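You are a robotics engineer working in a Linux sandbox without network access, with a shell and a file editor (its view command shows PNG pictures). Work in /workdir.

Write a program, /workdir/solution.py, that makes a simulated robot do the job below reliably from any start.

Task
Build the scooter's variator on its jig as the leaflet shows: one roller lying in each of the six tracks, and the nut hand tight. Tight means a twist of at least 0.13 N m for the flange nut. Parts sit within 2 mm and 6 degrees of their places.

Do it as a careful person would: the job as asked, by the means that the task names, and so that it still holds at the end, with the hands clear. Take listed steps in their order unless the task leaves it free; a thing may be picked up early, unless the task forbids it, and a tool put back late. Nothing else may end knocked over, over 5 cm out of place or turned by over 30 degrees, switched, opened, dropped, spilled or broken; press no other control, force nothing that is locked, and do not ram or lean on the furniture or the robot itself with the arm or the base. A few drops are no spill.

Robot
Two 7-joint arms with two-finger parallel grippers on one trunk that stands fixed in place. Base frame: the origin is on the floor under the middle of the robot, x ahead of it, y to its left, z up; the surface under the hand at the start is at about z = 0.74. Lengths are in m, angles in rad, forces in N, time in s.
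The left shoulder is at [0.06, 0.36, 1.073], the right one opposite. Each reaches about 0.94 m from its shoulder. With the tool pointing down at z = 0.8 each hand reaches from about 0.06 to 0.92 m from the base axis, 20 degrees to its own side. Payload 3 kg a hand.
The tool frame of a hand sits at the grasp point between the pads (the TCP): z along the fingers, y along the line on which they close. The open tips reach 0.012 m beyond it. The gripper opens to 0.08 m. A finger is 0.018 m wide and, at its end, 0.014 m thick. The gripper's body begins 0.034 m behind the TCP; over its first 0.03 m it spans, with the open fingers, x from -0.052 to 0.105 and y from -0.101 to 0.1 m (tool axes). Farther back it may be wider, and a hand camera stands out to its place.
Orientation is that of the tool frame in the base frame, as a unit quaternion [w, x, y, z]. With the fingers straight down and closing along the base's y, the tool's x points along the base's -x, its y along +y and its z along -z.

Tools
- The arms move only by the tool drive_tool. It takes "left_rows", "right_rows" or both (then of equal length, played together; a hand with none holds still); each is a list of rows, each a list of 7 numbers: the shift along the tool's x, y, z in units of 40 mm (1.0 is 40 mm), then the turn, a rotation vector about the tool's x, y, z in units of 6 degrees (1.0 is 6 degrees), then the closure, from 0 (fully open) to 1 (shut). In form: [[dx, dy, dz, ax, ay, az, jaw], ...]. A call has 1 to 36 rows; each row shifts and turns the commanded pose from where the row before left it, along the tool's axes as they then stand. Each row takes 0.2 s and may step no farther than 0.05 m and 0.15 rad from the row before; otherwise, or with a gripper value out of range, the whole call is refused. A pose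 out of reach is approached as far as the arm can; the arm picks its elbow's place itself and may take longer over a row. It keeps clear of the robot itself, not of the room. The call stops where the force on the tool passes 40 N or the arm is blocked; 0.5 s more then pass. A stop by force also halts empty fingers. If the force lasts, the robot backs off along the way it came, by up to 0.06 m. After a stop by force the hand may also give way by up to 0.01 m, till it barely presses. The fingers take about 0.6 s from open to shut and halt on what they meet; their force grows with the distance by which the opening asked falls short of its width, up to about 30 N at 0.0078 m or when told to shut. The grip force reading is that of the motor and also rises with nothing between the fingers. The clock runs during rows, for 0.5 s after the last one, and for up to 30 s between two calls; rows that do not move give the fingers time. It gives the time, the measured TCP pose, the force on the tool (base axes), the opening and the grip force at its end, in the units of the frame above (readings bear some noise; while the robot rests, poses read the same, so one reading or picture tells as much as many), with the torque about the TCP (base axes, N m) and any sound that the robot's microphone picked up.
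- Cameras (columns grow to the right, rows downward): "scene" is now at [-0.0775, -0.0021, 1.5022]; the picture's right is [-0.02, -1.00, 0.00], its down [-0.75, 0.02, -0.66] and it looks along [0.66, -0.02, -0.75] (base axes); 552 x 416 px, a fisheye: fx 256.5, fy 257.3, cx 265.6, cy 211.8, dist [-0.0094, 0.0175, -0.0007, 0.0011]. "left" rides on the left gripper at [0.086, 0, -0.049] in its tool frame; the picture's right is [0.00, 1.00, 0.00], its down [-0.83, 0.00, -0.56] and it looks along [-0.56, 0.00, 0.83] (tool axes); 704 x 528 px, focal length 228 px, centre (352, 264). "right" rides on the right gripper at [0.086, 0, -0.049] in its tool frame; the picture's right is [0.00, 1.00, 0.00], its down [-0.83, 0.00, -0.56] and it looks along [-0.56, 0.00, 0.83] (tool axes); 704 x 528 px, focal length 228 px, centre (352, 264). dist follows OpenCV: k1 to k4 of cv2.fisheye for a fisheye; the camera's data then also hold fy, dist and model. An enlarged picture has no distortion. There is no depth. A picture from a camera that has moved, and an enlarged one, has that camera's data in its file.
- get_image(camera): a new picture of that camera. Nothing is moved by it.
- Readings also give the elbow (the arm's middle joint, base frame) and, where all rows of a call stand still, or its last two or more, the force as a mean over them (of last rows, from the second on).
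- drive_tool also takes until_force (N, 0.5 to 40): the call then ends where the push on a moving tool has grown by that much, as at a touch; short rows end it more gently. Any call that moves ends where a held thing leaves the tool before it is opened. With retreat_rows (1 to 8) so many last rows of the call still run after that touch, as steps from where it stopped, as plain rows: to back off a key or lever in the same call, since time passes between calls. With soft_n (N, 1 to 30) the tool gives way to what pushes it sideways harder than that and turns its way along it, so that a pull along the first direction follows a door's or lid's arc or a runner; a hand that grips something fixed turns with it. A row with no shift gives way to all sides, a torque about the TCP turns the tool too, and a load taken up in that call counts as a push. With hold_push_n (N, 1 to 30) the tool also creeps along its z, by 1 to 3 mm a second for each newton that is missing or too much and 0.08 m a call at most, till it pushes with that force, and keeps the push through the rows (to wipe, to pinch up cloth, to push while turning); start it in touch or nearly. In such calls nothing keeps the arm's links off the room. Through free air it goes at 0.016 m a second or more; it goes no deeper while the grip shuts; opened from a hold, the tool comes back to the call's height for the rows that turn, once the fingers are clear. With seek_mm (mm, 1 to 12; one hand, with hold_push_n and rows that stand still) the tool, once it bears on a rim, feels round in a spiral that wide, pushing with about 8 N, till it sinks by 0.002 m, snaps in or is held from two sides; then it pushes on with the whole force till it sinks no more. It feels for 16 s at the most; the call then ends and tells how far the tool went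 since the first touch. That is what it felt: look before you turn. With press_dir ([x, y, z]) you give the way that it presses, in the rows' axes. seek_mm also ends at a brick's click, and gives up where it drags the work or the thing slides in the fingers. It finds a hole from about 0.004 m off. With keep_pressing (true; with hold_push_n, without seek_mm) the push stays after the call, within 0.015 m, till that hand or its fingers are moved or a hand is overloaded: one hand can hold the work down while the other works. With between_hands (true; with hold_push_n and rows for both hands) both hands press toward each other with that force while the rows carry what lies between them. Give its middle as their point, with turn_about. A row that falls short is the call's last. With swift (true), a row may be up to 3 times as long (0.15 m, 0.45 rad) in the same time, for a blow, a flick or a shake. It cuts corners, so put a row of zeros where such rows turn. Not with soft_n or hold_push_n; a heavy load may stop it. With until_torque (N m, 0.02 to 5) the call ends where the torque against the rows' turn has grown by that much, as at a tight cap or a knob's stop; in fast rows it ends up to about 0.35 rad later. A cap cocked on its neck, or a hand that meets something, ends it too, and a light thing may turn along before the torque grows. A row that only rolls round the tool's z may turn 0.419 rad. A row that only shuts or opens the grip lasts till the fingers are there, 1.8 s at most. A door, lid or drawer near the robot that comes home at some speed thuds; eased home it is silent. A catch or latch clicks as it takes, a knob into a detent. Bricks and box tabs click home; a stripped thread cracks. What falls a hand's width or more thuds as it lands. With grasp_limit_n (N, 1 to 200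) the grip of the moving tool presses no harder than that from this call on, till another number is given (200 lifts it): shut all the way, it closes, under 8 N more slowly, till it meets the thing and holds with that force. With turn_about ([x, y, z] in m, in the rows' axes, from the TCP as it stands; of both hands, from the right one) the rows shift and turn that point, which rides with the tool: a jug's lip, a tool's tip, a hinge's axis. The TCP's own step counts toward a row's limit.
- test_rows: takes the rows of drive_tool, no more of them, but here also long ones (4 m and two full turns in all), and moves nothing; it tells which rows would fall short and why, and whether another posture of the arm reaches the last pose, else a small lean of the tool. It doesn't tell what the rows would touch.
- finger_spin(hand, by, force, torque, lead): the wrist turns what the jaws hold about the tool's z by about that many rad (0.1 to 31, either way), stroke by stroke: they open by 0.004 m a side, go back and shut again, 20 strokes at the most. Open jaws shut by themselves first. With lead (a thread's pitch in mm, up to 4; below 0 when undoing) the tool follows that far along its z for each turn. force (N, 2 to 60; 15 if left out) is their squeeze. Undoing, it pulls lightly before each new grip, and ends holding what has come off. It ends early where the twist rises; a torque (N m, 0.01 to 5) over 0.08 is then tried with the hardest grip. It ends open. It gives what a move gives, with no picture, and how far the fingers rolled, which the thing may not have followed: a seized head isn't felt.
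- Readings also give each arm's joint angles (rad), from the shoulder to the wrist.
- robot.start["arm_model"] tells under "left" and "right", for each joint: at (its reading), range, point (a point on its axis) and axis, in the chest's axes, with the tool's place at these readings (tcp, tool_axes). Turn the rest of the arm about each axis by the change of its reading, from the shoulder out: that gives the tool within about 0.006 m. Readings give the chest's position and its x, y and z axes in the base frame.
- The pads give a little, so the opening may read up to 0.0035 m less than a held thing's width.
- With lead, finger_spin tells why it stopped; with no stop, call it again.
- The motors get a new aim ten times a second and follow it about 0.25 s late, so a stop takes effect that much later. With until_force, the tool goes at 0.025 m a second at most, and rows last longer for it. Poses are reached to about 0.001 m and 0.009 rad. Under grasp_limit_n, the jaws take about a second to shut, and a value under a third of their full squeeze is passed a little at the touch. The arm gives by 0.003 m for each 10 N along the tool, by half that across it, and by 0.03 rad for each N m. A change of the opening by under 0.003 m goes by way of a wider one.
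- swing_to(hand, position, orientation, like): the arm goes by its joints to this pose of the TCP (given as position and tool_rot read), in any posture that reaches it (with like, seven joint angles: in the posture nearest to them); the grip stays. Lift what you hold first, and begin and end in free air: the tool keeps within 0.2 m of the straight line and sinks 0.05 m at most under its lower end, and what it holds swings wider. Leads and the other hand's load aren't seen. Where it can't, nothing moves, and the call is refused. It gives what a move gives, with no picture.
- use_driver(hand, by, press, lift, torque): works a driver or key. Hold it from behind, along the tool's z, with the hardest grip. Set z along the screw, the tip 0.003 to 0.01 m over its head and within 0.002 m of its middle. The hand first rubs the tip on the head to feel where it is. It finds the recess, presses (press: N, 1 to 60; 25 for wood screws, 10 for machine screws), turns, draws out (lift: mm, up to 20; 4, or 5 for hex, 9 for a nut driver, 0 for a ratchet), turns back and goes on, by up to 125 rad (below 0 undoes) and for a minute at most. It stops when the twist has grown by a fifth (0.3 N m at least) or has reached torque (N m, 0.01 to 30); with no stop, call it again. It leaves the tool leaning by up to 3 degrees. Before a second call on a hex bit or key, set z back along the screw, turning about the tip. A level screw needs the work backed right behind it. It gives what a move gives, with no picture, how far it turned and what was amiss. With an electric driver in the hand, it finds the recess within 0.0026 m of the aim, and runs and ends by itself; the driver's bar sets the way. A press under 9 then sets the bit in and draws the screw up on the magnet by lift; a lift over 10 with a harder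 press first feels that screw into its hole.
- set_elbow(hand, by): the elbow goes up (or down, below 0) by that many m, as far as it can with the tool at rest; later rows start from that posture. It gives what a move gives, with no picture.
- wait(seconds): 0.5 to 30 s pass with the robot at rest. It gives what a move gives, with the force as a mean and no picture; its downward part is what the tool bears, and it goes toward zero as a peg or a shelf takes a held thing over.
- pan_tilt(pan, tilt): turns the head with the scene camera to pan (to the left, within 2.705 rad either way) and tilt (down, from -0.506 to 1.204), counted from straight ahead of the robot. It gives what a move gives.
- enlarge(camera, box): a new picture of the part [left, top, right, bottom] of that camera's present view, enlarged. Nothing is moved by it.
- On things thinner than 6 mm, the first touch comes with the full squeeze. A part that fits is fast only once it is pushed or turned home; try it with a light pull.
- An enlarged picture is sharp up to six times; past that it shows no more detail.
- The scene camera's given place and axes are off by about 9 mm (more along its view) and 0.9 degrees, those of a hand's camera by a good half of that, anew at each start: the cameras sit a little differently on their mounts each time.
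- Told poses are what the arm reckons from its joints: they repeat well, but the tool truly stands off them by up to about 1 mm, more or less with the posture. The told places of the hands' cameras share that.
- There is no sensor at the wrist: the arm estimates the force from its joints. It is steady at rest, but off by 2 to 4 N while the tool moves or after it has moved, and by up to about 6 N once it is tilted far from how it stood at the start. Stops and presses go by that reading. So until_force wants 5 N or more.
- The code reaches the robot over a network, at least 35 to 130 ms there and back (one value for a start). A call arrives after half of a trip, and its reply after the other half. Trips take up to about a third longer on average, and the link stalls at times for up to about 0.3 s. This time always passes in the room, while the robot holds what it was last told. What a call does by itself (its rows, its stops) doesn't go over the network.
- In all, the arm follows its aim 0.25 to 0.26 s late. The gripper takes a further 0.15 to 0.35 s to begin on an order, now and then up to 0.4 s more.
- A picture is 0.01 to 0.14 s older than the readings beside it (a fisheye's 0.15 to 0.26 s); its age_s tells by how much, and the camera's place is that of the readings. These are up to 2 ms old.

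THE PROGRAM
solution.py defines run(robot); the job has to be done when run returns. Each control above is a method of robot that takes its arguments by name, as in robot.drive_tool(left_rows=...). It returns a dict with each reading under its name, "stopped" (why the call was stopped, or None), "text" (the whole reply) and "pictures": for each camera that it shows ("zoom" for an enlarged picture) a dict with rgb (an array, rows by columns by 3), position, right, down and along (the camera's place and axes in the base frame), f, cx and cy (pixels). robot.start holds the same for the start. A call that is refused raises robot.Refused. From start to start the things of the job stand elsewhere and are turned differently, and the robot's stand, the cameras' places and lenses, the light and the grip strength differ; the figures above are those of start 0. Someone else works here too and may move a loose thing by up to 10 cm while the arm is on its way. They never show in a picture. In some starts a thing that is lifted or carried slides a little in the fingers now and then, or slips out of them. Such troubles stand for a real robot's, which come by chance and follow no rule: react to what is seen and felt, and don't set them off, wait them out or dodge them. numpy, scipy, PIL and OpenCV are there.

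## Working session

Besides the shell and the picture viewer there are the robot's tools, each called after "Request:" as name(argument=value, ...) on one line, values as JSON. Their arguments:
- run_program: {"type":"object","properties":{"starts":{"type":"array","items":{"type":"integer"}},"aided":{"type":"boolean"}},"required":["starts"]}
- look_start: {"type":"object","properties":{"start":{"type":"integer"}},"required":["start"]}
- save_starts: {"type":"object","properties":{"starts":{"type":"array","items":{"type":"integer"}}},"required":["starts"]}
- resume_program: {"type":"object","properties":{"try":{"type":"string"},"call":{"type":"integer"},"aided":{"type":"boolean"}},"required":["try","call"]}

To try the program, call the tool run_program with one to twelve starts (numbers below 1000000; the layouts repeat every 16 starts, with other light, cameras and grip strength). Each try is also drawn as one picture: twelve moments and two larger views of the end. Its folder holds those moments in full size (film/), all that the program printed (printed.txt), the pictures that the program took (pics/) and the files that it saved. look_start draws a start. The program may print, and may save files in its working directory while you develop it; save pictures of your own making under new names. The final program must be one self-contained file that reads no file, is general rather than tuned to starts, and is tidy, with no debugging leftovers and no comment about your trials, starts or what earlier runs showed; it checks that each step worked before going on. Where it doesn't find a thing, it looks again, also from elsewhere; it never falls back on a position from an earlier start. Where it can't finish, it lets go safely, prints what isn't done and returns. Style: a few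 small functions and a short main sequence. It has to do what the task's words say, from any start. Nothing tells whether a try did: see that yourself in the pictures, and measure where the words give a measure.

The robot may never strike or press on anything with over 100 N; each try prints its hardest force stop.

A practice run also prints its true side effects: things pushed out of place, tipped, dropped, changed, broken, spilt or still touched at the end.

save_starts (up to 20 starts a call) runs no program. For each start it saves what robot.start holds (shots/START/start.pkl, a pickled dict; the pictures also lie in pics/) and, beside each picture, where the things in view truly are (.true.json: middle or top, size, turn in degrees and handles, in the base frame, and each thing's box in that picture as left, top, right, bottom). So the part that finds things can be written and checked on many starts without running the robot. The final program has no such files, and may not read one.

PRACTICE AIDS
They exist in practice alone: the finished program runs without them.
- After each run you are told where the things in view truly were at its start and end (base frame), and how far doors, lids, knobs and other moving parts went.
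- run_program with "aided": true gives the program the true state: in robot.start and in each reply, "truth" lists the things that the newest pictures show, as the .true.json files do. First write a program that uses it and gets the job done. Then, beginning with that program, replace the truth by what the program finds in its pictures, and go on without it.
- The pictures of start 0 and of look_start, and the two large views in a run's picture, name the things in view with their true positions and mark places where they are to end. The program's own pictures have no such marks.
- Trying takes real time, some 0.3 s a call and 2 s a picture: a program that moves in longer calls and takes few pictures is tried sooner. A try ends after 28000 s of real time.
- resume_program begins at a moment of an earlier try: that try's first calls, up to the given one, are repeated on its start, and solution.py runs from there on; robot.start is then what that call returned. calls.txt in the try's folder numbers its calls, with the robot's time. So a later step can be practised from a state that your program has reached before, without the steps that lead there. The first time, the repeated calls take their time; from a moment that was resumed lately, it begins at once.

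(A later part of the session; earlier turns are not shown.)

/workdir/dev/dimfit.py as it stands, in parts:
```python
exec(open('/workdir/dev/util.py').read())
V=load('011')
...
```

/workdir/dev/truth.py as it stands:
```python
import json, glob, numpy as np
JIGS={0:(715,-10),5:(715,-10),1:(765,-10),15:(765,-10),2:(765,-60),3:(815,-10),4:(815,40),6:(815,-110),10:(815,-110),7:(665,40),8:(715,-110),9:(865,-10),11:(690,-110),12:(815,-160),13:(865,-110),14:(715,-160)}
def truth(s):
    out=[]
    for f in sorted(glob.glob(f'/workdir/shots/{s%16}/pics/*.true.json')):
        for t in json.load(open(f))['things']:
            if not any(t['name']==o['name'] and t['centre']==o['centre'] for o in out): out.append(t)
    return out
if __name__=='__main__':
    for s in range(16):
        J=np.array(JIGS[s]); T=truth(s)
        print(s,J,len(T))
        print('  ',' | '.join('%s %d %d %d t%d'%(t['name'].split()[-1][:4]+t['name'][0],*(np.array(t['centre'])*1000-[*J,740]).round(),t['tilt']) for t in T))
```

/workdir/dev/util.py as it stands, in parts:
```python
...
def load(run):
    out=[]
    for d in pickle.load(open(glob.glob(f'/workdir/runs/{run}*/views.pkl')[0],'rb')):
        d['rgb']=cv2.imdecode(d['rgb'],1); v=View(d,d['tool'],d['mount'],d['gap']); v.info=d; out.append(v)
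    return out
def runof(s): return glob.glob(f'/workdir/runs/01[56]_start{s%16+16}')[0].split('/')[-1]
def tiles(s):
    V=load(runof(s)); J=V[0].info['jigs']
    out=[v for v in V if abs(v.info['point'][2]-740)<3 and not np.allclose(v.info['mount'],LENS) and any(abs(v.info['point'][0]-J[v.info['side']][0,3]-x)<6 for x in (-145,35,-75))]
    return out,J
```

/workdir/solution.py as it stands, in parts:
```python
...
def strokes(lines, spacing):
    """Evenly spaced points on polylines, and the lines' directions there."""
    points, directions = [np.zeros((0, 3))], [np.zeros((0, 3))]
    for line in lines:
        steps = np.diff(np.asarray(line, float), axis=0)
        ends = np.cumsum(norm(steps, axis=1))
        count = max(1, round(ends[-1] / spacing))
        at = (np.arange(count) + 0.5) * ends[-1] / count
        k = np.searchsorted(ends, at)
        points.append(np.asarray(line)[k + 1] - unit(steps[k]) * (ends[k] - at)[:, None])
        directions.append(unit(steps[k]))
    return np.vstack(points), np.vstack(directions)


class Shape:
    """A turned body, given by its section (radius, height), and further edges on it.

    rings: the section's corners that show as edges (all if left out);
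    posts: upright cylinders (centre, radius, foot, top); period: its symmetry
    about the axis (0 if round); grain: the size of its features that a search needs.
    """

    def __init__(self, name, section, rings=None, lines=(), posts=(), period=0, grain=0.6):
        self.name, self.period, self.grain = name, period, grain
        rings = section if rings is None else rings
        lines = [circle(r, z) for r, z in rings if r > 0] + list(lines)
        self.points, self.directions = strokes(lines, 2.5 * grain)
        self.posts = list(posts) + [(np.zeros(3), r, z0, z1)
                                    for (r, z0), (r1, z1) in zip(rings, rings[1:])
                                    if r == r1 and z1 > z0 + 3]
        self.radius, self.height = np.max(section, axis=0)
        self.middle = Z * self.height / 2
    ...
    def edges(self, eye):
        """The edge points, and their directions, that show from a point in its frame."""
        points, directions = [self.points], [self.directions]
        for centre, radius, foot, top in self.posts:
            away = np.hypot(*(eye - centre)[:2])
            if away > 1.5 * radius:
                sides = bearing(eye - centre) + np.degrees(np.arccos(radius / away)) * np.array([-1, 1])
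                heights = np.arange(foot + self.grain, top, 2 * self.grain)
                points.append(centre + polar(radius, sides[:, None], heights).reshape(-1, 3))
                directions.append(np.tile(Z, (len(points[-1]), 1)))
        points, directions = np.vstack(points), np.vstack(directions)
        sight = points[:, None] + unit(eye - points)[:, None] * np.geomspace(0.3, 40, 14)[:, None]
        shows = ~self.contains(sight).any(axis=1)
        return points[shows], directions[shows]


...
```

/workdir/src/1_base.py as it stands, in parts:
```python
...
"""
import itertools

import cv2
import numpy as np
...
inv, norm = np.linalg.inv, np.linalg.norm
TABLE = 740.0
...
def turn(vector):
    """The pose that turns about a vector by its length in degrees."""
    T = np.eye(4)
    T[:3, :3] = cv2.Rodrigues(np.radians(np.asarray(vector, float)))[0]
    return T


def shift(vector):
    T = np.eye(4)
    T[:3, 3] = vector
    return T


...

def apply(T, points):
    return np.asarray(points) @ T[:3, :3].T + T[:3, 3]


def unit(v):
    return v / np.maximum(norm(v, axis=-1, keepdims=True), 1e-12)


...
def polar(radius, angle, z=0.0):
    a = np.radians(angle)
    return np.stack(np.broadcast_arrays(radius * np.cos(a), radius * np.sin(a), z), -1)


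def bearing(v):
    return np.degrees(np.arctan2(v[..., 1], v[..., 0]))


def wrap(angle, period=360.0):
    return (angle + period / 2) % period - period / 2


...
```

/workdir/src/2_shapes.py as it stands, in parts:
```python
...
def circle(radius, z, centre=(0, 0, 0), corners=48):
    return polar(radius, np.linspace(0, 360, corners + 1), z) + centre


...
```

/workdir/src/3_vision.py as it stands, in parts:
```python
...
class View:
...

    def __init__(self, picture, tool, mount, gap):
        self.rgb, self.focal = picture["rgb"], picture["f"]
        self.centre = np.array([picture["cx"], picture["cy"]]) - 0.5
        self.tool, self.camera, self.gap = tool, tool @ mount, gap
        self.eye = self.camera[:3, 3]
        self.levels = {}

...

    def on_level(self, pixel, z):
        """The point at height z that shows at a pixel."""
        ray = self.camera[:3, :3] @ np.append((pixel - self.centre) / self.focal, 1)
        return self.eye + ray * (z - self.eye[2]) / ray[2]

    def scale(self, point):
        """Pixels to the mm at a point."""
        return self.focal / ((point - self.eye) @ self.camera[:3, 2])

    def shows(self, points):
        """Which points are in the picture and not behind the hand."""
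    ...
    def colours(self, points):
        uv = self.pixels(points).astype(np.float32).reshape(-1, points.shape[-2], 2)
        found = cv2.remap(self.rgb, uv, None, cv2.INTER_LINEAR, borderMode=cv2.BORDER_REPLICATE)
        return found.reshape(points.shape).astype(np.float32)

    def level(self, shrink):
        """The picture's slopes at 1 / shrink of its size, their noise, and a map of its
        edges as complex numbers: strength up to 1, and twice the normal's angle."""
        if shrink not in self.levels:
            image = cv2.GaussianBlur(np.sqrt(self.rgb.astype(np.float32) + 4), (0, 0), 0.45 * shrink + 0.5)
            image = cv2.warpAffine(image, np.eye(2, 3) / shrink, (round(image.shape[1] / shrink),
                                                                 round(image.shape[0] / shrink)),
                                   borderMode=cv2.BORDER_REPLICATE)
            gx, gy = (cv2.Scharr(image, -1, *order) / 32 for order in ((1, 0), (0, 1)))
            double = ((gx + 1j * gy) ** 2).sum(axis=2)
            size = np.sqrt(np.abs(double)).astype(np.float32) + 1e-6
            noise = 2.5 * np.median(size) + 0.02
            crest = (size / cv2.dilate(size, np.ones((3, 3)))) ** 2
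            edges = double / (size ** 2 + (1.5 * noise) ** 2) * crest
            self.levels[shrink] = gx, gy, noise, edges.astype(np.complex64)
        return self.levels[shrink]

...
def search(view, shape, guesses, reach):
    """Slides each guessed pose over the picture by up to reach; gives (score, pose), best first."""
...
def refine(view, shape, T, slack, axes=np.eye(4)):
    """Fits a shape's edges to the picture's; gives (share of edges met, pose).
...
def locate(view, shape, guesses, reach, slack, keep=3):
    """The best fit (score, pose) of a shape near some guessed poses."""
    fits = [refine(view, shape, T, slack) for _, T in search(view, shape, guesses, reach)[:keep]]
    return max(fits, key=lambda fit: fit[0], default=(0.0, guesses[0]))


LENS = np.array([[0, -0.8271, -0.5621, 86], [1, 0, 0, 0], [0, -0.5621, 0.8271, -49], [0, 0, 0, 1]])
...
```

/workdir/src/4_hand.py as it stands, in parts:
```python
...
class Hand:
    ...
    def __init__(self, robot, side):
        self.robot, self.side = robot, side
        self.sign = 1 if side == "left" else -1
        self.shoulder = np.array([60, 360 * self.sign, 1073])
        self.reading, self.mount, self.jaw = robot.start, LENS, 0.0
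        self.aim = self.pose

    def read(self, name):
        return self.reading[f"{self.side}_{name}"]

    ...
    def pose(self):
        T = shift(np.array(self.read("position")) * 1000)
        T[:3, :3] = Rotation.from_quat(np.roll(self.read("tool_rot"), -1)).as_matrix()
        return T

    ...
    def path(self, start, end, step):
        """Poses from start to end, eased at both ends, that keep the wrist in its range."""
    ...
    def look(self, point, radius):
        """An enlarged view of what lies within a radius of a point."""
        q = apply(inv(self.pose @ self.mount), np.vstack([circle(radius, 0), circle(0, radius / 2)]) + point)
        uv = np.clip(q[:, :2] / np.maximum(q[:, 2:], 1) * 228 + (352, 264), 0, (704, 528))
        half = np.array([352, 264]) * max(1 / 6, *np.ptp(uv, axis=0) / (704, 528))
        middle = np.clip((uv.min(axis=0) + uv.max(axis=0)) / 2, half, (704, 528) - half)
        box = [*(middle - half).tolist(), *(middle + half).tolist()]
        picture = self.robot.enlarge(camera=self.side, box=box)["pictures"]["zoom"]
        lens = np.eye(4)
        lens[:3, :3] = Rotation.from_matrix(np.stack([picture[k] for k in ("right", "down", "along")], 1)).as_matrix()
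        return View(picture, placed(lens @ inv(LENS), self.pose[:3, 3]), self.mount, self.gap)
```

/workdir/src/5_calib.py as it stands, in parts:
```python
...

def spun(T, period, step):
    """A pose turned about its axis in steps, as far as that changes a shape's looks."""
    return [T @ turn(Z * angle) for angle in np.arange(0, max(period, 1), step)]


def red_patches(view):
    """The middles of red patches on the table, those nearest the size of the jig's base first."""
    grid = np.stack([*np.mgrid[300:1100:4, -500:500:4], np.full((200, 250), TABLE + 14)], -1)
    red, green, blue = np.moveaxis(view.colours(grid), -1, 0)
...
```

View /tmp/m.png

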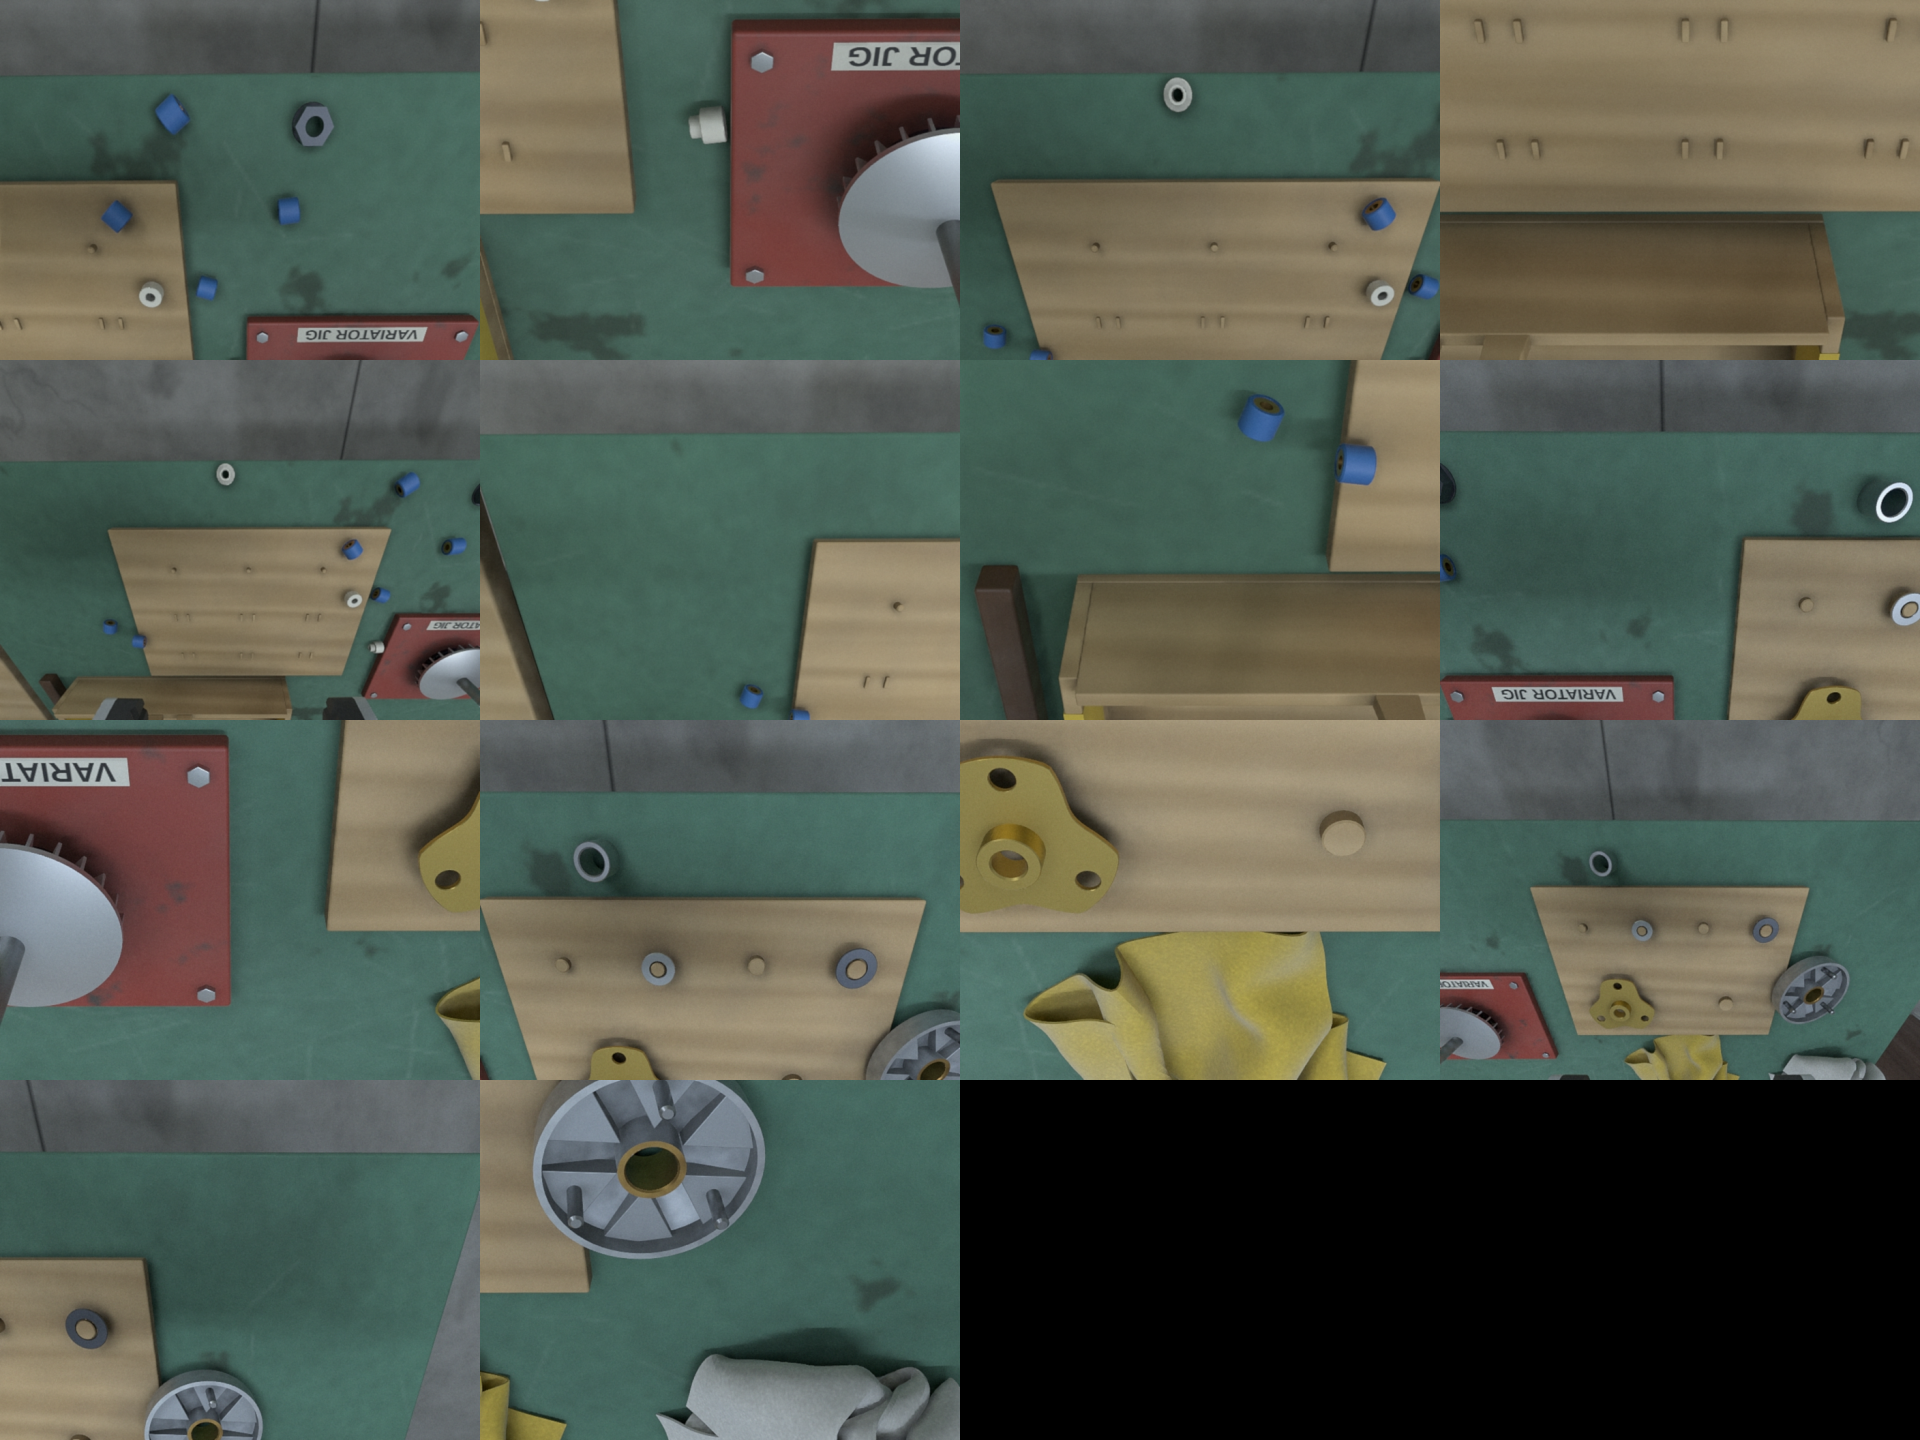

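```bash
cd /workdir; sed -i 's/11:(690,-110)/11:(665,-110)/' dev/truth.py; cat > /tmp/a.py <<'E'
import sys; sys.path.insert(0,'/workdir/dev')
from util import *
from truth import *
rows={}
for s in range(16):
    A=load(runof(s)); V,J=tiles(s); T=truth(s); white={}
    for side in ('left','right'):
        cal=[v for v in A if v.info['side']==side and abs(v.info['point'][2]-760)<3][-1]
        cal.camera=cal.tool@[v for v in V if v.info['side']==side][0].info['mount']; cal.eye=cal.camera[:3,3]
        pts=apply(J[side],np.stack([*np.mgrid[-69:-58:1,-48:48:1],np.full((11,96),14.2)],-1))
        white[side]=np.percentile(cal.colours(pts).reshape(-1,3),75,axis=0)
    for v in V:
        w=white[v.info['side']]
        def add(name,pts):
            if v.shows(pts).all(): rows.setdefault(name,[]).append(np.log(np.median(v.colours(pts)+1,axis=0)/w))
        add('table',apply(J['left'],circle(20,0,(-170,0,0)))); add('wood',apply(J['left'],circle(30,12,(-90,275,0)))); add('wood',apply(J['left'],circle(30,12,(-90,-275,0)))); add('red',apply(J['left'],circle(5,14,(-40,60,0))))
        for t in T:
            c=np.array(t['centre'])*1000; top=t['foot_top_z'][1]*1000; n=t['name']
            r={'dark shim':10,'steel sleeve':8.5,'bright washer':8,'flange nut':7.5,'guide bush':5.5,'roller weight':3,'ramp plate':20,'sliding sheave':25}.get(n)
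            if r is None: continue
            z={'roller weight':top-3,'ramp plate':top-11,'sliding sheave':top-21}.get(n,top)
            add(n,circle(r,z,c*(1,1,0)))
    print(s,white)
for n,r in rows.items():
    r=np.array(r); f=np.c_[r[:,0]-r[:,2],r[:,1]-(r[:,0]+r[:,2])/2,r.mean(1)]
    print('%-16s'%n,len(r),'R-B',np.percentile(f[:,0],[0,5,50,95,100]),'G',np.percentile(f[:,1],[0,5,50,95,100]),'L',np.percentile(f[:,2],[0,5,50,95,100]))
E
python3 /tmp/a.py
```

```text
0 {'left': array([151., 156., 147.], dtype=float32), 'right': array([146., 152., 143.], dtype=float32)}
1 {'left': array([142., 149., 145.], dtype=float32), 'right': array([162., 167., 162.], dtype=float32)}
2 {'left': array([161., 158., 147.], dtype=float32), 'right': array([147., 149., 141.], dtype=float32)}
3 {'left': array([120.25, 129.  , 125.  ], dtype=float32), 'right': array([141.25, 148.  , 144.25], dtype=float32)}
4 {'left': array([160., 169., 169.], dtype=float32), 'right': array([174.25, 182.  , 178.  ], dtype=float32)}
5 {'left': array([175., 182., 175.], dtype=float32), 'right': array([156., 165., 166.], dtype=float32)}
6 {'left': array([133., 136., 128.], dtype=float32), 'right': array([166., 165., 154.], dtype=float32)}
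7 {'left': array([141., 146., 140.], dtype=float32), 'right': array([133., 136., 128.], dtype=float32)}
8 {'left': array([145., 148., 145.], dtype=float32), 'right': array([120., 129., 132.], dtype=float32)}
9 {'left': array([123., 132., 131.], dtype=float32), 'right': array([146., 161., 163.], dtype=float32)}
10 {'left': array([119., 128., 132.], dtype=float32), 'right': array([144., 162., 170.], dtype=float32)}
11 {'left': array([147., 154., 156.], dtype=float32), 'right': array([139.  , 149.  , 154.25], dtype=float32)}
12 {'left': array([112., 120., 119.], dtype=float32), 'right': array([122., 135., 133.], dtype=float32)}
13 {'left': array([152., 154., 147.], dtype=float32), 'right': array([147., 155., 151.], dtype=float32)}
14 {'left': array([171., 163., 152.], dtype=float32), 'right': array([140., 143., 136.], dtype=float32)}
15 {'left': array([140., 147., 135.], dtype=float32), 'right': array([128., 142., 135.], dtype=float32)}
table            32 R-B [-0.24 -0.24 -0.23 -0.2  -0.2 ] G [0.19 0.19 0.2  0.21 0.21] L [-0.87 -0.83 -0.61 -0.43 -0.36]
roller weight    247 R-B [-1.   -0.97 -0.87  0.41  0.64] G [-0.06 -0.05 -0.02  0.07  0.18] L [-0.91 -0.72 -0.41 -0.21  0.09]
guide bush       122 R-B [-0.06 -0.01  0.    0.02  0.05] G [-0.02 -0.01 -0.    0.01  0.08] L [-0.64 -0.    0.2   0.37  0.46]
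flange nut       34 R-B [-0.24 -0.22 -0.19 -0.14 -0.13] G [-0.05 -0.05 -0.04  0.07  0.2 ] L [-1.07 -1.01 -0.73 -0.4  -0.33]
wood             64 R-B [0.33 0.34 0.36 0.38 0.39] G [0.02 0.02 0.04 0.04 0.06] L [-0.46 -0.43 -0.23 -0.04  0.04]
bright washer    35 R-B [-0.12 -0.12 -0.1  -0.08 -0.06] G [-0.03 -0.03 -0.02 -0.01 -0.  ] L [-0.56 -0.5  -0.27  0.22  0.5 ]
red              32 R-B [0.6  0.61 0.7  0.78 0.79] G [-0.34 -0.34 -0.31 -0.28 -0.27] L [-0.92 -0.82 -0.71 -0.46 -0.41]
dark shim        48 R-B [-0.23 -0.22 -0.2  -0.17 -0.16] G [-0.07 -0.06 -0.04 -0.03 -0.02] L [-1.05 -0.95 -0.64 -0.32 -0.22]
sliding sheave   31 R-B [-0.16 -0.15 -0.13 -0.11 -0.1 ] G [-0.04 -0.04 -0.02 -0.01 -0.01] L [-0.79 -0.48 -0.27  0.    0.06]
steel sleeve     34 R-B [-0.17 -0.13 -0.09 -0.07 -0.05] G [-0.04 -0.03 -0.01  0.04  0.12] L [-0.88 -0.71 -0.4   0.08  0.48]
ramp plate       25 R-B [0.66 0.66 0.69 0.71 0.71] G [0.18 0.2  0.21 0.22 0.23] L [-0.7  -0.59 -0.46 -0.23 -0.22]
```

```bash
cd /workdir; cat > src/2_shapes.py <<'E'
# --------------------------------------------------------------- part shapes

def circle(radius, z, centre=(0, 0, 0), corners=48):
    return polar(radius, np.linspace(0, 360, corners + 1), z) + centre


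def rectangle(x0, x1, y, z):
    return np.array([(x0, -y, z), (x1, -y, z), (x1, y, z), (x0, y, z), (x0, -y, z)])


def strokes(lines, spacing):
    """Evenly spaced points on polylines, and the lines' directions there."""
    points, directions = [np.zeros((0, 3))], [np.zeros((0, 3))]
    for line in lines:
        steps = np.diff(np.asarray(line, float), axis=0)
        ends = np.cumsum(norm(steps, axis=1))
        count = max(1, round(ends[-1] / spacing))
        at = (np.arange(count) + 0.5) * ends[-1] / count
        k = np.searchsorted(ends, at)
        points.append(np.asarray(line)[k + 1] - unit(steps[k]) * (ends[k] - at)[:, None])
        directions.append(unit(steps[k]))
    return np.vstack(points), np.vstack(directions)


class Block(NamedTuple):
    """An obstacle: an upright cylinder, tube or box on the floor of a frame."""
    top: float
    radius: float = 0.0
    bore: float = -np.inf
    half: tuple = (0.0, 0.0)
    frame: np.ndarray = np.eye(4)

    def moved(self, T):
        return self._replace(frame=T @ self.frame)

    def distance(self, points):
        q = apply(inv(self.frame), points)
        x, y = np.abs(q[..., 0]) - self.half[0], np.abs(q[..., 1]) - self.half[1]
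        out = np.hypot(np.maximum(x, 0), np.maximum(y, 0)) + np.minimum(np.maximum(x, y), 0)
        return np.maximum(np.maximum(out - self.radius, self.bore - out), np.maximum(q[..., 2] - self.top, -q[..., 2]))


def box(x0, x1, y0, y1, top):
    return Block(top, half=((x1 - x0) / 2, (y1 - y0) / 2), frame=shift(((x0 + x1) / 2, (y0 + y1) / 2, 0)))


class Shape:
    """A turned body, given by its section (radius, height), and further edges on it.

    rings: the section's corners that show as edges (all if left out);
    posts: upright cylinders (centre, radius, foot, top);
    grain: the size of the features that a search needs;
    period: its symmetry about the axis (0 if round); reversible: alike from both ends;
    topples: it may also be found on its side or its head;
    blocks: the room it takes, beginning with the piece that is gripped.
    """

    def __init__(self, name, tint, section, rings=None, lines=(), posts=(), grain=0.6, period=0,
                 reversible=False, topples=False, blocks=None):
        self.name, self.tint, self.grain, self.period = name, np.array(tint), grain, period
        self.radius, self.height = np.max(section, axis=0)
        self.middle = Z * self.height / 2
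        self.blocks = blocks or [Block(self.height, self.radius)]
        rings = section if rings is None else rings
        lines = [circle(r, z) for r, z in rings if r > 0] + list(lines)
        self.points, self.directions = strokes(lines, 2.5 * grain)
        self.posts = list(posts) + [(np.zeros(3), r, z0, z1) for (r, z0), (r1, z1) in zip(rings, rings[1:])
                                    if r == r1 and z1 > z0 + 3]
        solid = np.zeros((round(self.height * 10) + 3, round(self.radius * 10) + 3), np.uint8)
        cv2.fillPoly(solid, [np.round(np.array(section) * 10).astype(np.int32) + (0, 1)], 1)
        self.solid = cv2.erode(solid, np.ones((3, 3))) > 0
        self.flip = shift(Z * self.height) @ turn(X * 180)
        self.lying = shift(Z * self.radius) @ turn(Y * 90) @ shift(-self.middle)
        self.reversible = reversible
        step = 15 if period < 120 else 600 / self.radius / (period / 60)
        self.rests = [spun(np.eye(4), period, step)]
        if topples:
            self.rests.append([turn(Z * a) @ T for a in range(0, 180 if reversible else 360, 15)
                               for T in spun(self.lying, period, 30)])
        if topples and not reversible:
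            self.rests.append(spun(self.flip, period, step))

    def contains(self, points):
        rows, columns = self.solid.shape
        r = np.minimum(np.hypot(points[..., 0], points[..., 1]) * 10 + 0.5, columns - 1)
        z = np.clip(points[..., 2] * 10 + 1.5, 0, rows - 1)
        return self.solid[z.astype(int), r.astype(int)]

    def edges(self, eye):
        """The edge points, and their directions, that show from a point in its frame."""
        points, directions = [self.points], [self.directions]
        for centre, radius, foot, top in self.posts:
            away = np.hypot(*(eye - centre)[:2])
            if away > 1.5 * radius:
                sides = bearing(eye - centre) + np.degrees(np.arccos(radius / away)) * np.array([-1, 1])
                heights = np.arange(foot + self.grain, top, 2 * self.grain)
                points.append(centre + polar(radius, sides[:, None], heights).reshape(-1, 3))
                directions.append(np.tile(Z, (len(points[-1]), 1)))
        points, directions = np.vstack(points), np.vstack(directions)
        sight = points[:, None] + unit(eye - points)[:, None] * SIGHT_STEPS
        shows = ~self.contains(sight).any(axis=1)
        return points[shows], directions[shows]


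def ring_section(inner, outer, height, bevel_in, bevel_out):
    return [(inner + bevel_in, 0), (outer - bevel_out, 0), (outer, bevel_out),
            (outer, height - bevel_out), (outer - bevel_out, height), (inner + bevel_in, height),
            (inner, height - bevel_in), (inner, bevel_in)]


def plate_outline():
    angles = np.arange(0, 361, 4)
    radii = np.interp(np.abs(wrap(angles, 120)), [0, 22, 28, 36, 44, 52, 60],
                      [42.5, 42.5, 41, 36.7, 33, 30.5, 29.6])
    return polar(radii, angles, 2)


SIGHT_STEPS = np.geomspace(0.3, 40, 14)[:, None]
PINS = polar(33, np.array([0, 120, 240]))
TRACKS = np.arange(30, 360, 60)

# Tints: how much redder than blue, how much greener than both, and the leeway in each.
GREY, BLUE, YELLOW = (-0.1, -0.02, 0.22, 0.09), (-0.87, -0.02, 0.35, 0.15), (0.69, 0.21, 0.2, 0.1)
WOOD, RED = (0.36, 0.04, 0.15, 0.1), (0.7, -0.31, 0.45, 0.22)

SHIM = Shape("dark shim", GREY, ring_section(7, 13.5, 2, 0.35, 0.4), reversible=True)
WASHER = Shape("bright washer", GREY, ring_section(5.4, 11, 2.5, 0.4, 0.4), reversible=True)
SLEEVE = Shape("steel sleeve", GREY, ring_section(6.7, 10, 28, 0.8, 0.42), reversible=True, topples=True)
ROLLER = Shape("roller", BLUE, ring_section(2.9, 8, 13, 0, 0.75)[:-2], lines=[circle(5.7, 0), circle(5.7, 13)],
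               reversible=True, topples=True)
BUSH = Shape("guide bush", GREY, [(3.7, 0), (4.45, 0), (4.9, 0.45), (4.9, 5.45), (7.75, 5.45), (7.75, 14.6),
                                  (7.35, 15), (3.7, 15), (3.15, 14.45), (3.15, 0.55)], topples=True)
NUT = Shape("flange nut", GREY, [(5.3, 0), (11.5, 0), (11.5, 1.6), (9.5, 1.6), (9.5, 14), (5.3, 14)],
            rings=[(5.25, 0), (11.5, 0.33), (11.5, 1.57), (5.27, 14)],
            lines=[circle(10.97, 14, corners=6)] + [polar(10.97, a, np.array([2, 14])) for a in range(0, 360, 60)],
            period=60, topples=True, blocks=[Block(14, 11), Block(1.6, 11.5)])
PLATE = Shape("ramp plate", YELLOW, [(6.8, 0), (29, 0), (29, 2), (12.8, 2), (12.8, 12.3), (7.6, 12.7), (6.8, 11.8)],
              rings=[(12.8, 2.1), (12.8, 12.3), (7.6, 12.7), (6.8, 11.8)],
              lines=[plate_outline()] + [circle(5.3, 2, pin) for pin in PINS],
              grain=1, period=120, blocks=[Block(12.7, 12.8), Block(2, 42.5)])
SHEAVE = Shape("sliding sheave", GREY, [(10.3, 0), (14, 0), (45, 7.4), (45, 26), (42, 26), (42, 17.8),
                                        (13.5, 17.8), (13.5, 25.5), (10.3, 25.5)],
               rings=[(45, 7.4), (45, 26), (41.9, 26), (13.5, 25.5), (10.9, 25.5)],
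               lines=[circle(2, 38.6, pin) for pin in PINS]
               + [apply(turn(Z * a), [(15, y, 17.8), (40, y, 17.8)]) for a in TRACKS for y in (-7.15, 7.15)],
               posts=[(pin, 2.9, 24, 38) for pin in PINS], grain=1, period=120,
               blocks=[Block(25.5, 13.5), Block(17.8, 45), Block(26, 45, 42)]
               + [Block(38.6, 2.9, frame=shift(pin)) for pin in PINS])
JIG = Shape("jig", RED, [(0, 36), (45, 36), (45, 39), (6.4, 48.5), (6.4, 88.5), (5, 90), (5, 102.5),
                         (4, 102.5), (4, 104.5), (0, 104.5)],
            rings=[(45, 39), (4, 104.5)], posts=[(np.zeros(3), 6.4, 50, 88)],
            lines=[rectangle(-70.6, -57.3, 50.1, 14.2), circle(4, 104.5), circle(4, 104.5)]
            + [circle(4.5, 16.2, (x, y, 0)) for x in (-63, 63) for y in (-78.1, 78.1)], grain=1.2, period=360,
            blocks=[box(-75, 75, -90, 90, 14.2), Block(47, 47), Block(89, 6.4), Block(104.5, 5)])
BOARD = Shape("board", WOOD, [(0, 0), (100, 0), (100, 12), (0, 12)], rings=[], lines=[rectangle(-100, 100, 140, 12)],
              grain=2.5, period=180, blocks=[box(-100, 100, -140, 140, 12)])


E
python3 - <<'E'
s=open('/workdir/src/1_base.py').read()
s=s.replace("import itertools\n","import itertools\nfrom typing import NamedTuple\n")
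s=s.replace('''def apply(T, points):
    return np.asarray(points) @ T[:3, :3].T + T[:3, 3]
''','''def spun(T, period, step):
    """A pose turned about its own axis in steps, through a period."""
    return [T @ turn(Z * angle) for angle in np.arange(0, max(period, 1), step)]


def apply(T, points):
    return np.asarray(points) @ T[:3, :3].T + T[:3, 3]
''')
open('/workdir/src/1_base.py','w').write(s)
s=open('/workdir/src/3_vision.py').read()
s=s.replace('''    def on_level(self, pixel, z):
        """The point at height z that shows at a pixel."""
        ray = self.camera[:3, :3] @ np.append((pixel - self.centre) / self.focal, 1)
        return self.eye + ray * (z - self.eye[2]) / ray[2]
''','''    def on_level(self, pixels, z):
        """The points at height z that show at some pixels."""
        rays = (pixels - self.centre) / self.focal @ self.camera[:3, :2].T + self.camera[:3, 2]
        return self.eye + rays * (z - self.eye[2]) / np.minimum(rays[..., 2:], -1e-3)
''')
s=s.replace('''    def __init__(self, picture, tool, mount, gap):
        self.rgb, self.focal = picture["rgb"], picture["f"]
''','''    def __init__(self, picture, tool, mount, gap, white):
        self.rgb, self.focal, self.white = picture["rgb"], picture["f"], white
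''')
s=s.replace('''    def level(self, shrink):''','''    def patches(self, tint, size, least, region):
        """The pixels where a tint fills at least a share of a square this many mm wide, fullest first."""
        colours = cv2.resize(self.rgb, None, fx=0.25, fy=0.25, interpolation=cv2.INTER_AREA)
        red, green, blue = np.moveaxis(np.log((colours + 1.0) / self.white), -1, 0)
        pixels = np.moveaxis(np.indices(red.shape)[::-1], 0, -1) * 4 + 1.5
        points = self.on_level(pixels, TABLE + 12)
        mask = np.hypot((red - blue - tint[0]) / tint[2], (green - (red + blue) / 2 - tint[1]) / tint[3]) < 1
        width = int(size * self.scale(self.on_level(pixels.mean(axis=(0, 1)), TABLE)) / 8) * 2 + 1
        fill = cv2.blur(np.float32(mask & region(points)), (width, width), borderType=cv2.BORDER_CONSTANT)
        fill = cv2.GaussianBlur(fill, (0, 0), width / 6)
        peaks = (fill > least) & (fill == cv2.dilate(fill, np.ones((width // 2 | 1,) * 2)))
        return pixels[peaks][np.argsort(-fill[peaks])]

    def level(self, shrink):''')
open('/workdir/src/3_vision.py','w').write(s)
s=open('/workdir/src/4_hand.py').read()
s=s.replace("self.mount, self.gap)","self.mount, self.gap, self.white)")
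s=s.replace('''        self.reading, self.mount, self.jaw = robot.start, LENS, 0.0
''','''        self.reading, self.jaw = robot.start, 0.0
        self.mount, self.offset, self.white = LENS, np.zeros(3), np.ones(3)
''')
s=s.replace('shift(np.array(self.read("position")) * 1000)','shift(np.array(self.read("position")) * 1000 + self.offset)')
open('/workdir/src/4_hand.py','w').write(s)
s=open('/workdir/dev/util.py').read()
s=s.replace("d['mount'],d['gap'])","d['mount'],d['gap'],d.get('white',np.ones(3)))")
s=s.replace('''    return out,J
''','''    for side in J:
        cal=[v for v in V if v.info['side']==side and abs(v.info['point'][2]-760)<3][-1]; mine=[v for v in out if v.info['side']==side]
        cal.camera=cal.tool@mine[0].info['mount']; cal.eye=cal.camera[:3,3]
        w=np.percentile(cal.colours(apply(J[side],LABEL)),75,axis=0)
        for v in mine: v.white=w
    return out,J
''')
open('/workdir/dev/util.py','w').write(s)
E
rm src/5_calib.py
cat > src/5_bench.py <<'E'
# ----------------------------------------------------------------- the bench

# In the jig's frame: its white label, and what stands on the table behind the work.
LABEL = strokes([rectangle(-68, -60, 47, 14.2)], 1)[0]
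FURNITURE = [box(36, 450, -585, -214, 90), box(175, 450, -220, 240, 260)]
LOOSE = (SHEAVE, PLATE, ROLLER, BUSH, NUT, SLEEVE, SHIM, WASHER)
STANDS = {SHIM: 10, WASHER: 10, PLATE: 11.5}


class Part(NamedTuple):
    shape: Shape
    pose: np.ndarray
    score: float = 1.0

    @property
    def middle(self):
        return apply(self.pose, self.shape.middle)

    @property
    def blocks(self):
        return [block.moved(self.pose) for block in self.shape.blocks]

    def overlaps(self, other):
        return norm((self.middle - other.middle)[:2]) < max(self.shape.radius, other.shape.radius) + 3


class Bench:
    """What is known of the table: the jig and what is built on it, the boards and the loose parts."""

    def __init__(self, jig):
        self.jig, self.boards, self.loose, self.built = jig, [], [], []
        self.furniture = [block.moved(jig) for block in FURNITURE]

    def open_ground(self, points):
        """Which points lie over the table's top, clear of the furniture and of the jig's disc."""
        x, y, _ = np.moveaxis(apply(inv(self.jig), points), -1, 0)
        clear = [block.distance(points) > 0 for block in self.furniture]
        return np.all(clear, axis=0) & (np.abs(x + 22) < 208) & (np.abs(y) < 610) & (np.hypot(x, y) > 45)

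    def supports(self, shape, view, pixel, height):
        """The points on which a part can rest if it shows at a pixel and its middle is so high."""
        slabs = [board.blocks[0] for board in self.boards] + [JIG.blocks[0].moved(self.jig)]
        found = []
        for slab, lift in [(None, 0)] + [(slab, slab.top + stand) for slab in slabs
                                         for stand in {0, STANDS.get(shape, 0)}]:
            point = view.on_level(pixel, TABLE + lift + height) * (1, 1, 0) + Z * (TABLE + 6)
            if slab.distance(point) < 4 if slab else all(other.distance(point) > -2 for other in slabs):
                found.append(point + Z * (lift - 6))
        return found

    def recognise(self, view, pixel, shapes, reach):
        """The part, of one of some shapes and at rest, that best fits the picture near a pixel."""
        trials = []
        for shape in shapes:
            for rests in shape.rests:
                height = apply(rests[0], shape.middle)[2]
                for point in self.supports(shape, view, pixel, height):
                    found = search(view, shape, [shift(point) @ T for T in rests], reach)
                    trials += [(score, shape, T) for score, T in found[:2]]
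        parts = []
        for _, shape, T in sorted(trials, key=lambda trial: -trial[0])[:6]:
            sag = 6 if shape.period == 120 else 0.7
            score, T = refine(view, shape, T, (5, 5, sag, sag, sag, 10))
            parts.append(Part(shape, T, score))
        return max(parts, key=lambda part: part.score, default=None)

    def find_boards(self, view):
        for pixel in view.patches(WOOD, 200, 0.5, self.open_ground)[:1]:
            point = view.on_level(pixel, TABLE + 12) - Z * 12
            guesses = [shift(point + X * x) @ T for T in BOARD.rests[0] for x in (-20, 20)]
            score, T = locate(view, BOARD, guesses, 45, (9, 9, 0.3, 0.1, 0.1, 3))
            if score > 0.5:
                self.boards.append(Part(BOARD, T, score))

    def find_parts(self, view):
        """Takes note of the loose parts in a picture."""
        for shapes in ([SHEAVE], [PLATE], [ROLLER], [BUSH, NUT, SLEEVE, SHIM, WASHER]):
            large = shapes[0].period == 120
            for pixel in view.patches(shapes[0].tint, 70 if large else 15, 0.3 if large else 0.15, self.open_ground)[:12]:
                part = self.recognise(view, pixel, shapes, 22 if large else 9)
                if part:
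                    self.trace.append((part, view))
                if part and part.score > 0.45:
                    rivals = [other for other in self.loose if other.overlaps(part)]
                    if all(other.score < part.score for other in rivals):
                        self.loose = [other for other in self.loose if not other.overlaps(part)] + [part]


E
cat > dev/t_find.py <<'E'
import sys; sys.path.insert(0,'/workdir/dev')
from util import *
from truth import *
from multiprocessing import Pool
cv2.setNumThreads(1)
def one(s):
    V,J=tiles(s); T=[t for t in truth(s) if 'board' not in t['name']]; B=Bench(J['right']); B.trace=[]; t0=time.process_time()
    wide=[v for v in V if 1/v.scale(v.info['point'])>0.7]
    for v in wide: B.find_boards(v)
    for v in V:
        if v not in wide: B.find_parts(v)
    out=['== %d  %.0fs boards %s'%(s,time.process_time()-t0,[(round(b.score,2),*(b.pose[:2,3]-B.jig[:2,3]).round(1).tolist(),round(float(wrap(bearing(b.pose[:3,0]),180)),1)) for b in B.boards])]
    rec=[]
    def match(p):
        for t in T:
            d=p.middle-np.array(t['centre'])*1000+(Z*6.3 if p.shape is SHEAVE else 0)
            if p.shape.name in t['name'] and norm(d)<7: return t,d
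        return None,None
    got=[]
    for p in B.loose:
        t,d=match(p); got.append(t)
        if t is None: out.append('  FALSE %s %.2f %s'%(p.shape.name,p.score,p.middle))
        elif norm(d)>2.5: out.append('  off %s %.2f %s'%(p.shape.name,p.score,d))
        if t: rec.append((p.shape.name,'best',p.score))
    for t in T:
        if t not in got: out.append('  MISS %s %s %s'%(t['name'],t['centre'],[(p.shape.name,round(p.score,2)) for p,v in B.trace if norm(p.middle-np.array(t['centre'])*1000)<20]))
    for p,v in B.trace: rec.append((p.shape.name,'true' if match(p)[0] else 'false',p.score))
    return '\n'.join(out),rec
if __name__=='__main__':
    R=[]
    for o,r in Pool(2).imap(one,[int(a) for a in sys.argv[1:]] or range(16)): print(o,flush=True); R+=r
    for n in sorted({r[0] for r in R}):
        print('%-15s'%n,*['%s %d %s'%(k,len(x),np.percentile(x,[0,10,50,90,100])) for k in ('best','true','false') for x in [[r[2] for r in R if r[:2]==(n,k)]] if x])
E
export OMP_NUM_THREADS=1 OPENBLAS_NUM_THREADS=1; time python3 dev/t_find.py 0 4
```

```text
== 0  8s boards [(np.float64(0.9), -75.0, -275.4, -0.1), (np.float64(0.92), -94.7, 268.1, 4.3)]
  FALSE flange nut 0.46 [637.79  22.41 765.71]
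  FALSE steel sleeve 0.46 [646.45  67.06 764.2 ]
  FALSE steel sleeve 0.49 [761.86  68.23 764.19]
  off ramp plate 0.71 [5.21 1.28 0.17]
== 4  7s boards [(np.float64(0.92), -75.3, -274.7, -0.0), (np.float64(0.88), -75.9, 277.2, 0.0)]
  FALSE steel sleeve 0.48 [745.8  -36.84 764.19]
  FALSE steel sleeve 0.45 [860.57 -36.7  764.19]
  off roller 0.58 [ 1.18  2.77 -0.01]
  off ramp plate 0.73 [ 3.24  1.61 -0.14]
bright washer   best 2 [0.78 0.78 0.79 0.79 0.79] true 4 [0.7  0.72 0.76 0.79 0.79] false 1 [0.51 0.51 0.51 0.51 0.51]
dark shim       best 2 [0.73 0.73 0.74 0.74 0.74] true 8 [0.72 0.72 0.73 0.74 0.74] false 1 [0.14 0.14 0.14 0.14 0.14]
flange nut      best 2 [0.64 0.64 0.66 0.68 0.68] true 4 [0.61 0.62 0.65 0.68 0.68] false 23 [0.17 0.25 0.26 0.35 0.46]
guide bush      best 6 [0.58 0.63 0.75 0.82 0.82] true 9 [0.58 0.66 0.74 0.81 0.82] false 38 [0.14 0.26 0.36 0.44 0.44]
ramp plate      best 2 [0.71 0.71 0.72 0.73 0.73] true 2 [0.71 0.71 0.72 0.73 0.73] false 2 [0.1 0.1 0.1 0.1 0.1]
roller          best 12 [0.55 0.55 0.59 0.66 0.69] true 23 [0.5  0.53 0.57 0.65 0.69]
sliding sheave  best 2 [0.84 0.85 0.86 0.88 0.89] true 6 [0.74 0.78 0.84 0.87 0.89] false 2 [0.08 0.08 0.1  0.12 0.12]
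steel sleeve    best 2 [0.64 0.64 0.66 0.68 0.69] true 5 [0.59 0.61 0.64 0.69 0.69] false 37 [0.14 0.22 0.31 0.42 0.49]
real	0m9.644s
user	0m16.116s
sys	0m0.430s
```

```bash
cd /workdir; python3 - <<'E'
s=open('dev/t_find.py').read()
s=s.replace("(round(b.score,2),","(round(float(b.score),2),").replace("elif norm(d)>2.5:","elif norm(d)>2.5 and p.shape is not PLATE:").replace("(p.shape.name,round(p.score,2))","(p.shape.name,round(float(p.score),2))")
s=s.replace("out.append('  FALSE %s %.2f %s'%(p.shape.name,p.score,p.middle))","out.append('  FALSE %s %.2f %s'%(p.shape.name,p.score,(p.middle-B.jig[:3,3]).round()))")
open('dev/t_find.py','w').write(s)
s=open('src/5_bench.py').read()
s=s.replace('''        """Which points lie over the table's top, clear of the furniture and of the jig's disc."""''','''        """Which points lie over the table's top, clear of the furniture and of the jig's bright spots."""''')
s=s.replace('''        clear = [block.distance(points) > 0 for block in self.furniture]
        return np.all(clear, axis=0) & (np.abs(x + 22) < 208) & (np.abs(y) < 610) & (np.hypot(x, y) > 45)
''','''        clear = [block.distance(points) > 0 for block in self.furniture]
        return np.all(clear + [np.abs(x + 22) < 208, np.abs(y) < 610, np.hypot(x, y) > 45,
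                               np.hypot(np.abs(x) - 63, np.abs(y) - 78) > 9,
                               (np.abs(x + 63) > 9) | (np.abs(y) > 53)], axis=0)
''')
open('src/5_bench.py','w').write(s)
E
export OMP_NUM_THREADS=1 OPENBLAS_NUM_THREADS=1; time python3 dev/t_find.py
```

```text
== 0  6s boards [(0.9, -75.0, -275.4, -0.1), (0.92, -94.7, 268.1, 4.3)]
== 1  7s boards [(0.82, -75.1, -275.2, 0.3), (0.85, -74.8, 274.9, 0.1)]
  MISS steel sleeve [0.733, 0.404, 0.766] []
  MISS roller weight [0.571, -0.29, 0.746] [('roller', 0.72)]
== 2  6s boards [(0.84, -74.7, -275.5, 0.2), (0.89, -94.3, 266.3, 0.3)]
== 3  6s boards [(0.9, -74.9, -275.4, 0.2), (0.87, -75.0, 274.5, 0.1)]
== 4  5s boards [(0.92, -75.3, -274.7, -0.0), (0.88, -75.9, 277.2, 0.0)]
  off roller 0.58 [ 1.18  2.77 -0.01]
== 5  5s boards [(0.92, -74.8, -275.4, -0.0), (0.89, -88.3, 274.3, -4.8)]
  FALSE steel sleeve 0.85 [-33. 121.  13.]
  FALSE steel sleeve 0.76 [-34. 100.  13.]
  MISS roller weight [0.75, -0.216, 0.748] [('roller', 0.44), ('roller', 0.41)]
  MISS flange nut [0.705, 0.414, 0.75] []
== 6  5s boards [(0.82, -75.1, -275.5, 0.2), (0.87, -75.1, 274.9, -0.0)]
== 7  6s boards [(0.89, -74.9, -275.1, -0.1), (0.9, -74.3, 275.1, 0.1)]
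  off guide bush 0.95 [ 3.41 -1.19  0.51]
== 8  7s boards [(0.9, -75.0, -274.7, 0.1), (0.9, -90.5, 313.8, -3.1)]
  FALSE bright washer 0.58 [-203.   41.    0.]
  MISS steel sleeve [0.51, -0.064, 0.754] [('bright washer', 0.58), ('bright washer', 0.58)]
  MISS roller weight [0.504, -0.436, 0.748] [('roller', 0.44)]
== 9  5s boards [(0.81, -74.8, -275.4, 0.1), (0.9, -110.3, 285.5, -0.7)]
== 10  6s boards [(0.81, -75.0, -274.9, -0.1), (0.88, -97.1, 261.2, -0.2)]
== 11  7s boards [(0.75, -75.8, -275.0, -0.2), (0.8, -89.5, 266.3, 5.9)]
== 12  5s boards [(0.88, -99.1, -272.2, -2.4), (0.92, -75.2, 274.2, 0.1)]
  MISS steel sleeve [0.782, 0.269, 0.754] []
== 13  5s boards [(0.94, -74.8, -274.9, -0.1), (0.95, -74.8, 275.0, -0.1)]
== 14  6s boards [(0.92, -75.2, -275.7, 0.2), (0.9, -76.0, 274.8, -0.2)]
  FALSE guide bush 0.83 [ -37. -149.   19.]
== 15  7s boards [(0.83, -75.7, -275.8, -0.3), (0.85, -74.3, 274.4, 0.2)]
bright washer   best 16 [0.76 0.78 0.79 0.8  0.8 ] true 30 [0.68 0.71 0.77 0.8  0.8 ] false 3 [0.51 0.52 0.58 0.58 0.58]
dark shim       best 16 [0.73 0.74 0.76 0.78 0.79] true 64 [0.72 0.73 0.75 0.78 0.79] false 7 [0.14 0.14 0.14 0.19 0.27]
flange nut      best 15 [0.54 0.63 0.71 0.8  0.83] true 28 [0.54 0.62 0.7  0.78 0.83] false 183 [0.1  0.14 0.34 0.39 0.56]
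guide bush      best 48 [0.58 0.69 0.78 0.85 0.95] true 88 [0.43 0.69 0.76 0.84 0.95] false 111 [0.1  0.31 0.35 0.47 0.83]
ramp plate      best 16 [0.69 0.7  0.73 0.81 0.85] true 22 [0.67 0.69 0.73 0.83 0.85] false 16 [0.08 0.09 0.1  0.11 0.11]
roller          best 93 [0.48 0.54 0.62 0.73 0.86] true 170 [0.33 0.5  0.61 0.72 0.86] false 1 [0.41 0.41 0.41 0.41 0.41]
sliding sheave  best 16 [0.82 0.84 0.86 0.89 0.91] true 33 [0.7  0.82 0.86 0.89 0.91] false 16 [0.07 0.08 0.09 0.12 0.12]
steel sleeve    best 13 [0.46 0.61 0.66 0.72 0.73] true 25 [0.46 0.58 0.66 0.71 0.73] false 202 [0.09 0.15 0.28 0.39 0.85]
real	0m53.108s
user	1m36.439s
sys	0m0.986s
```

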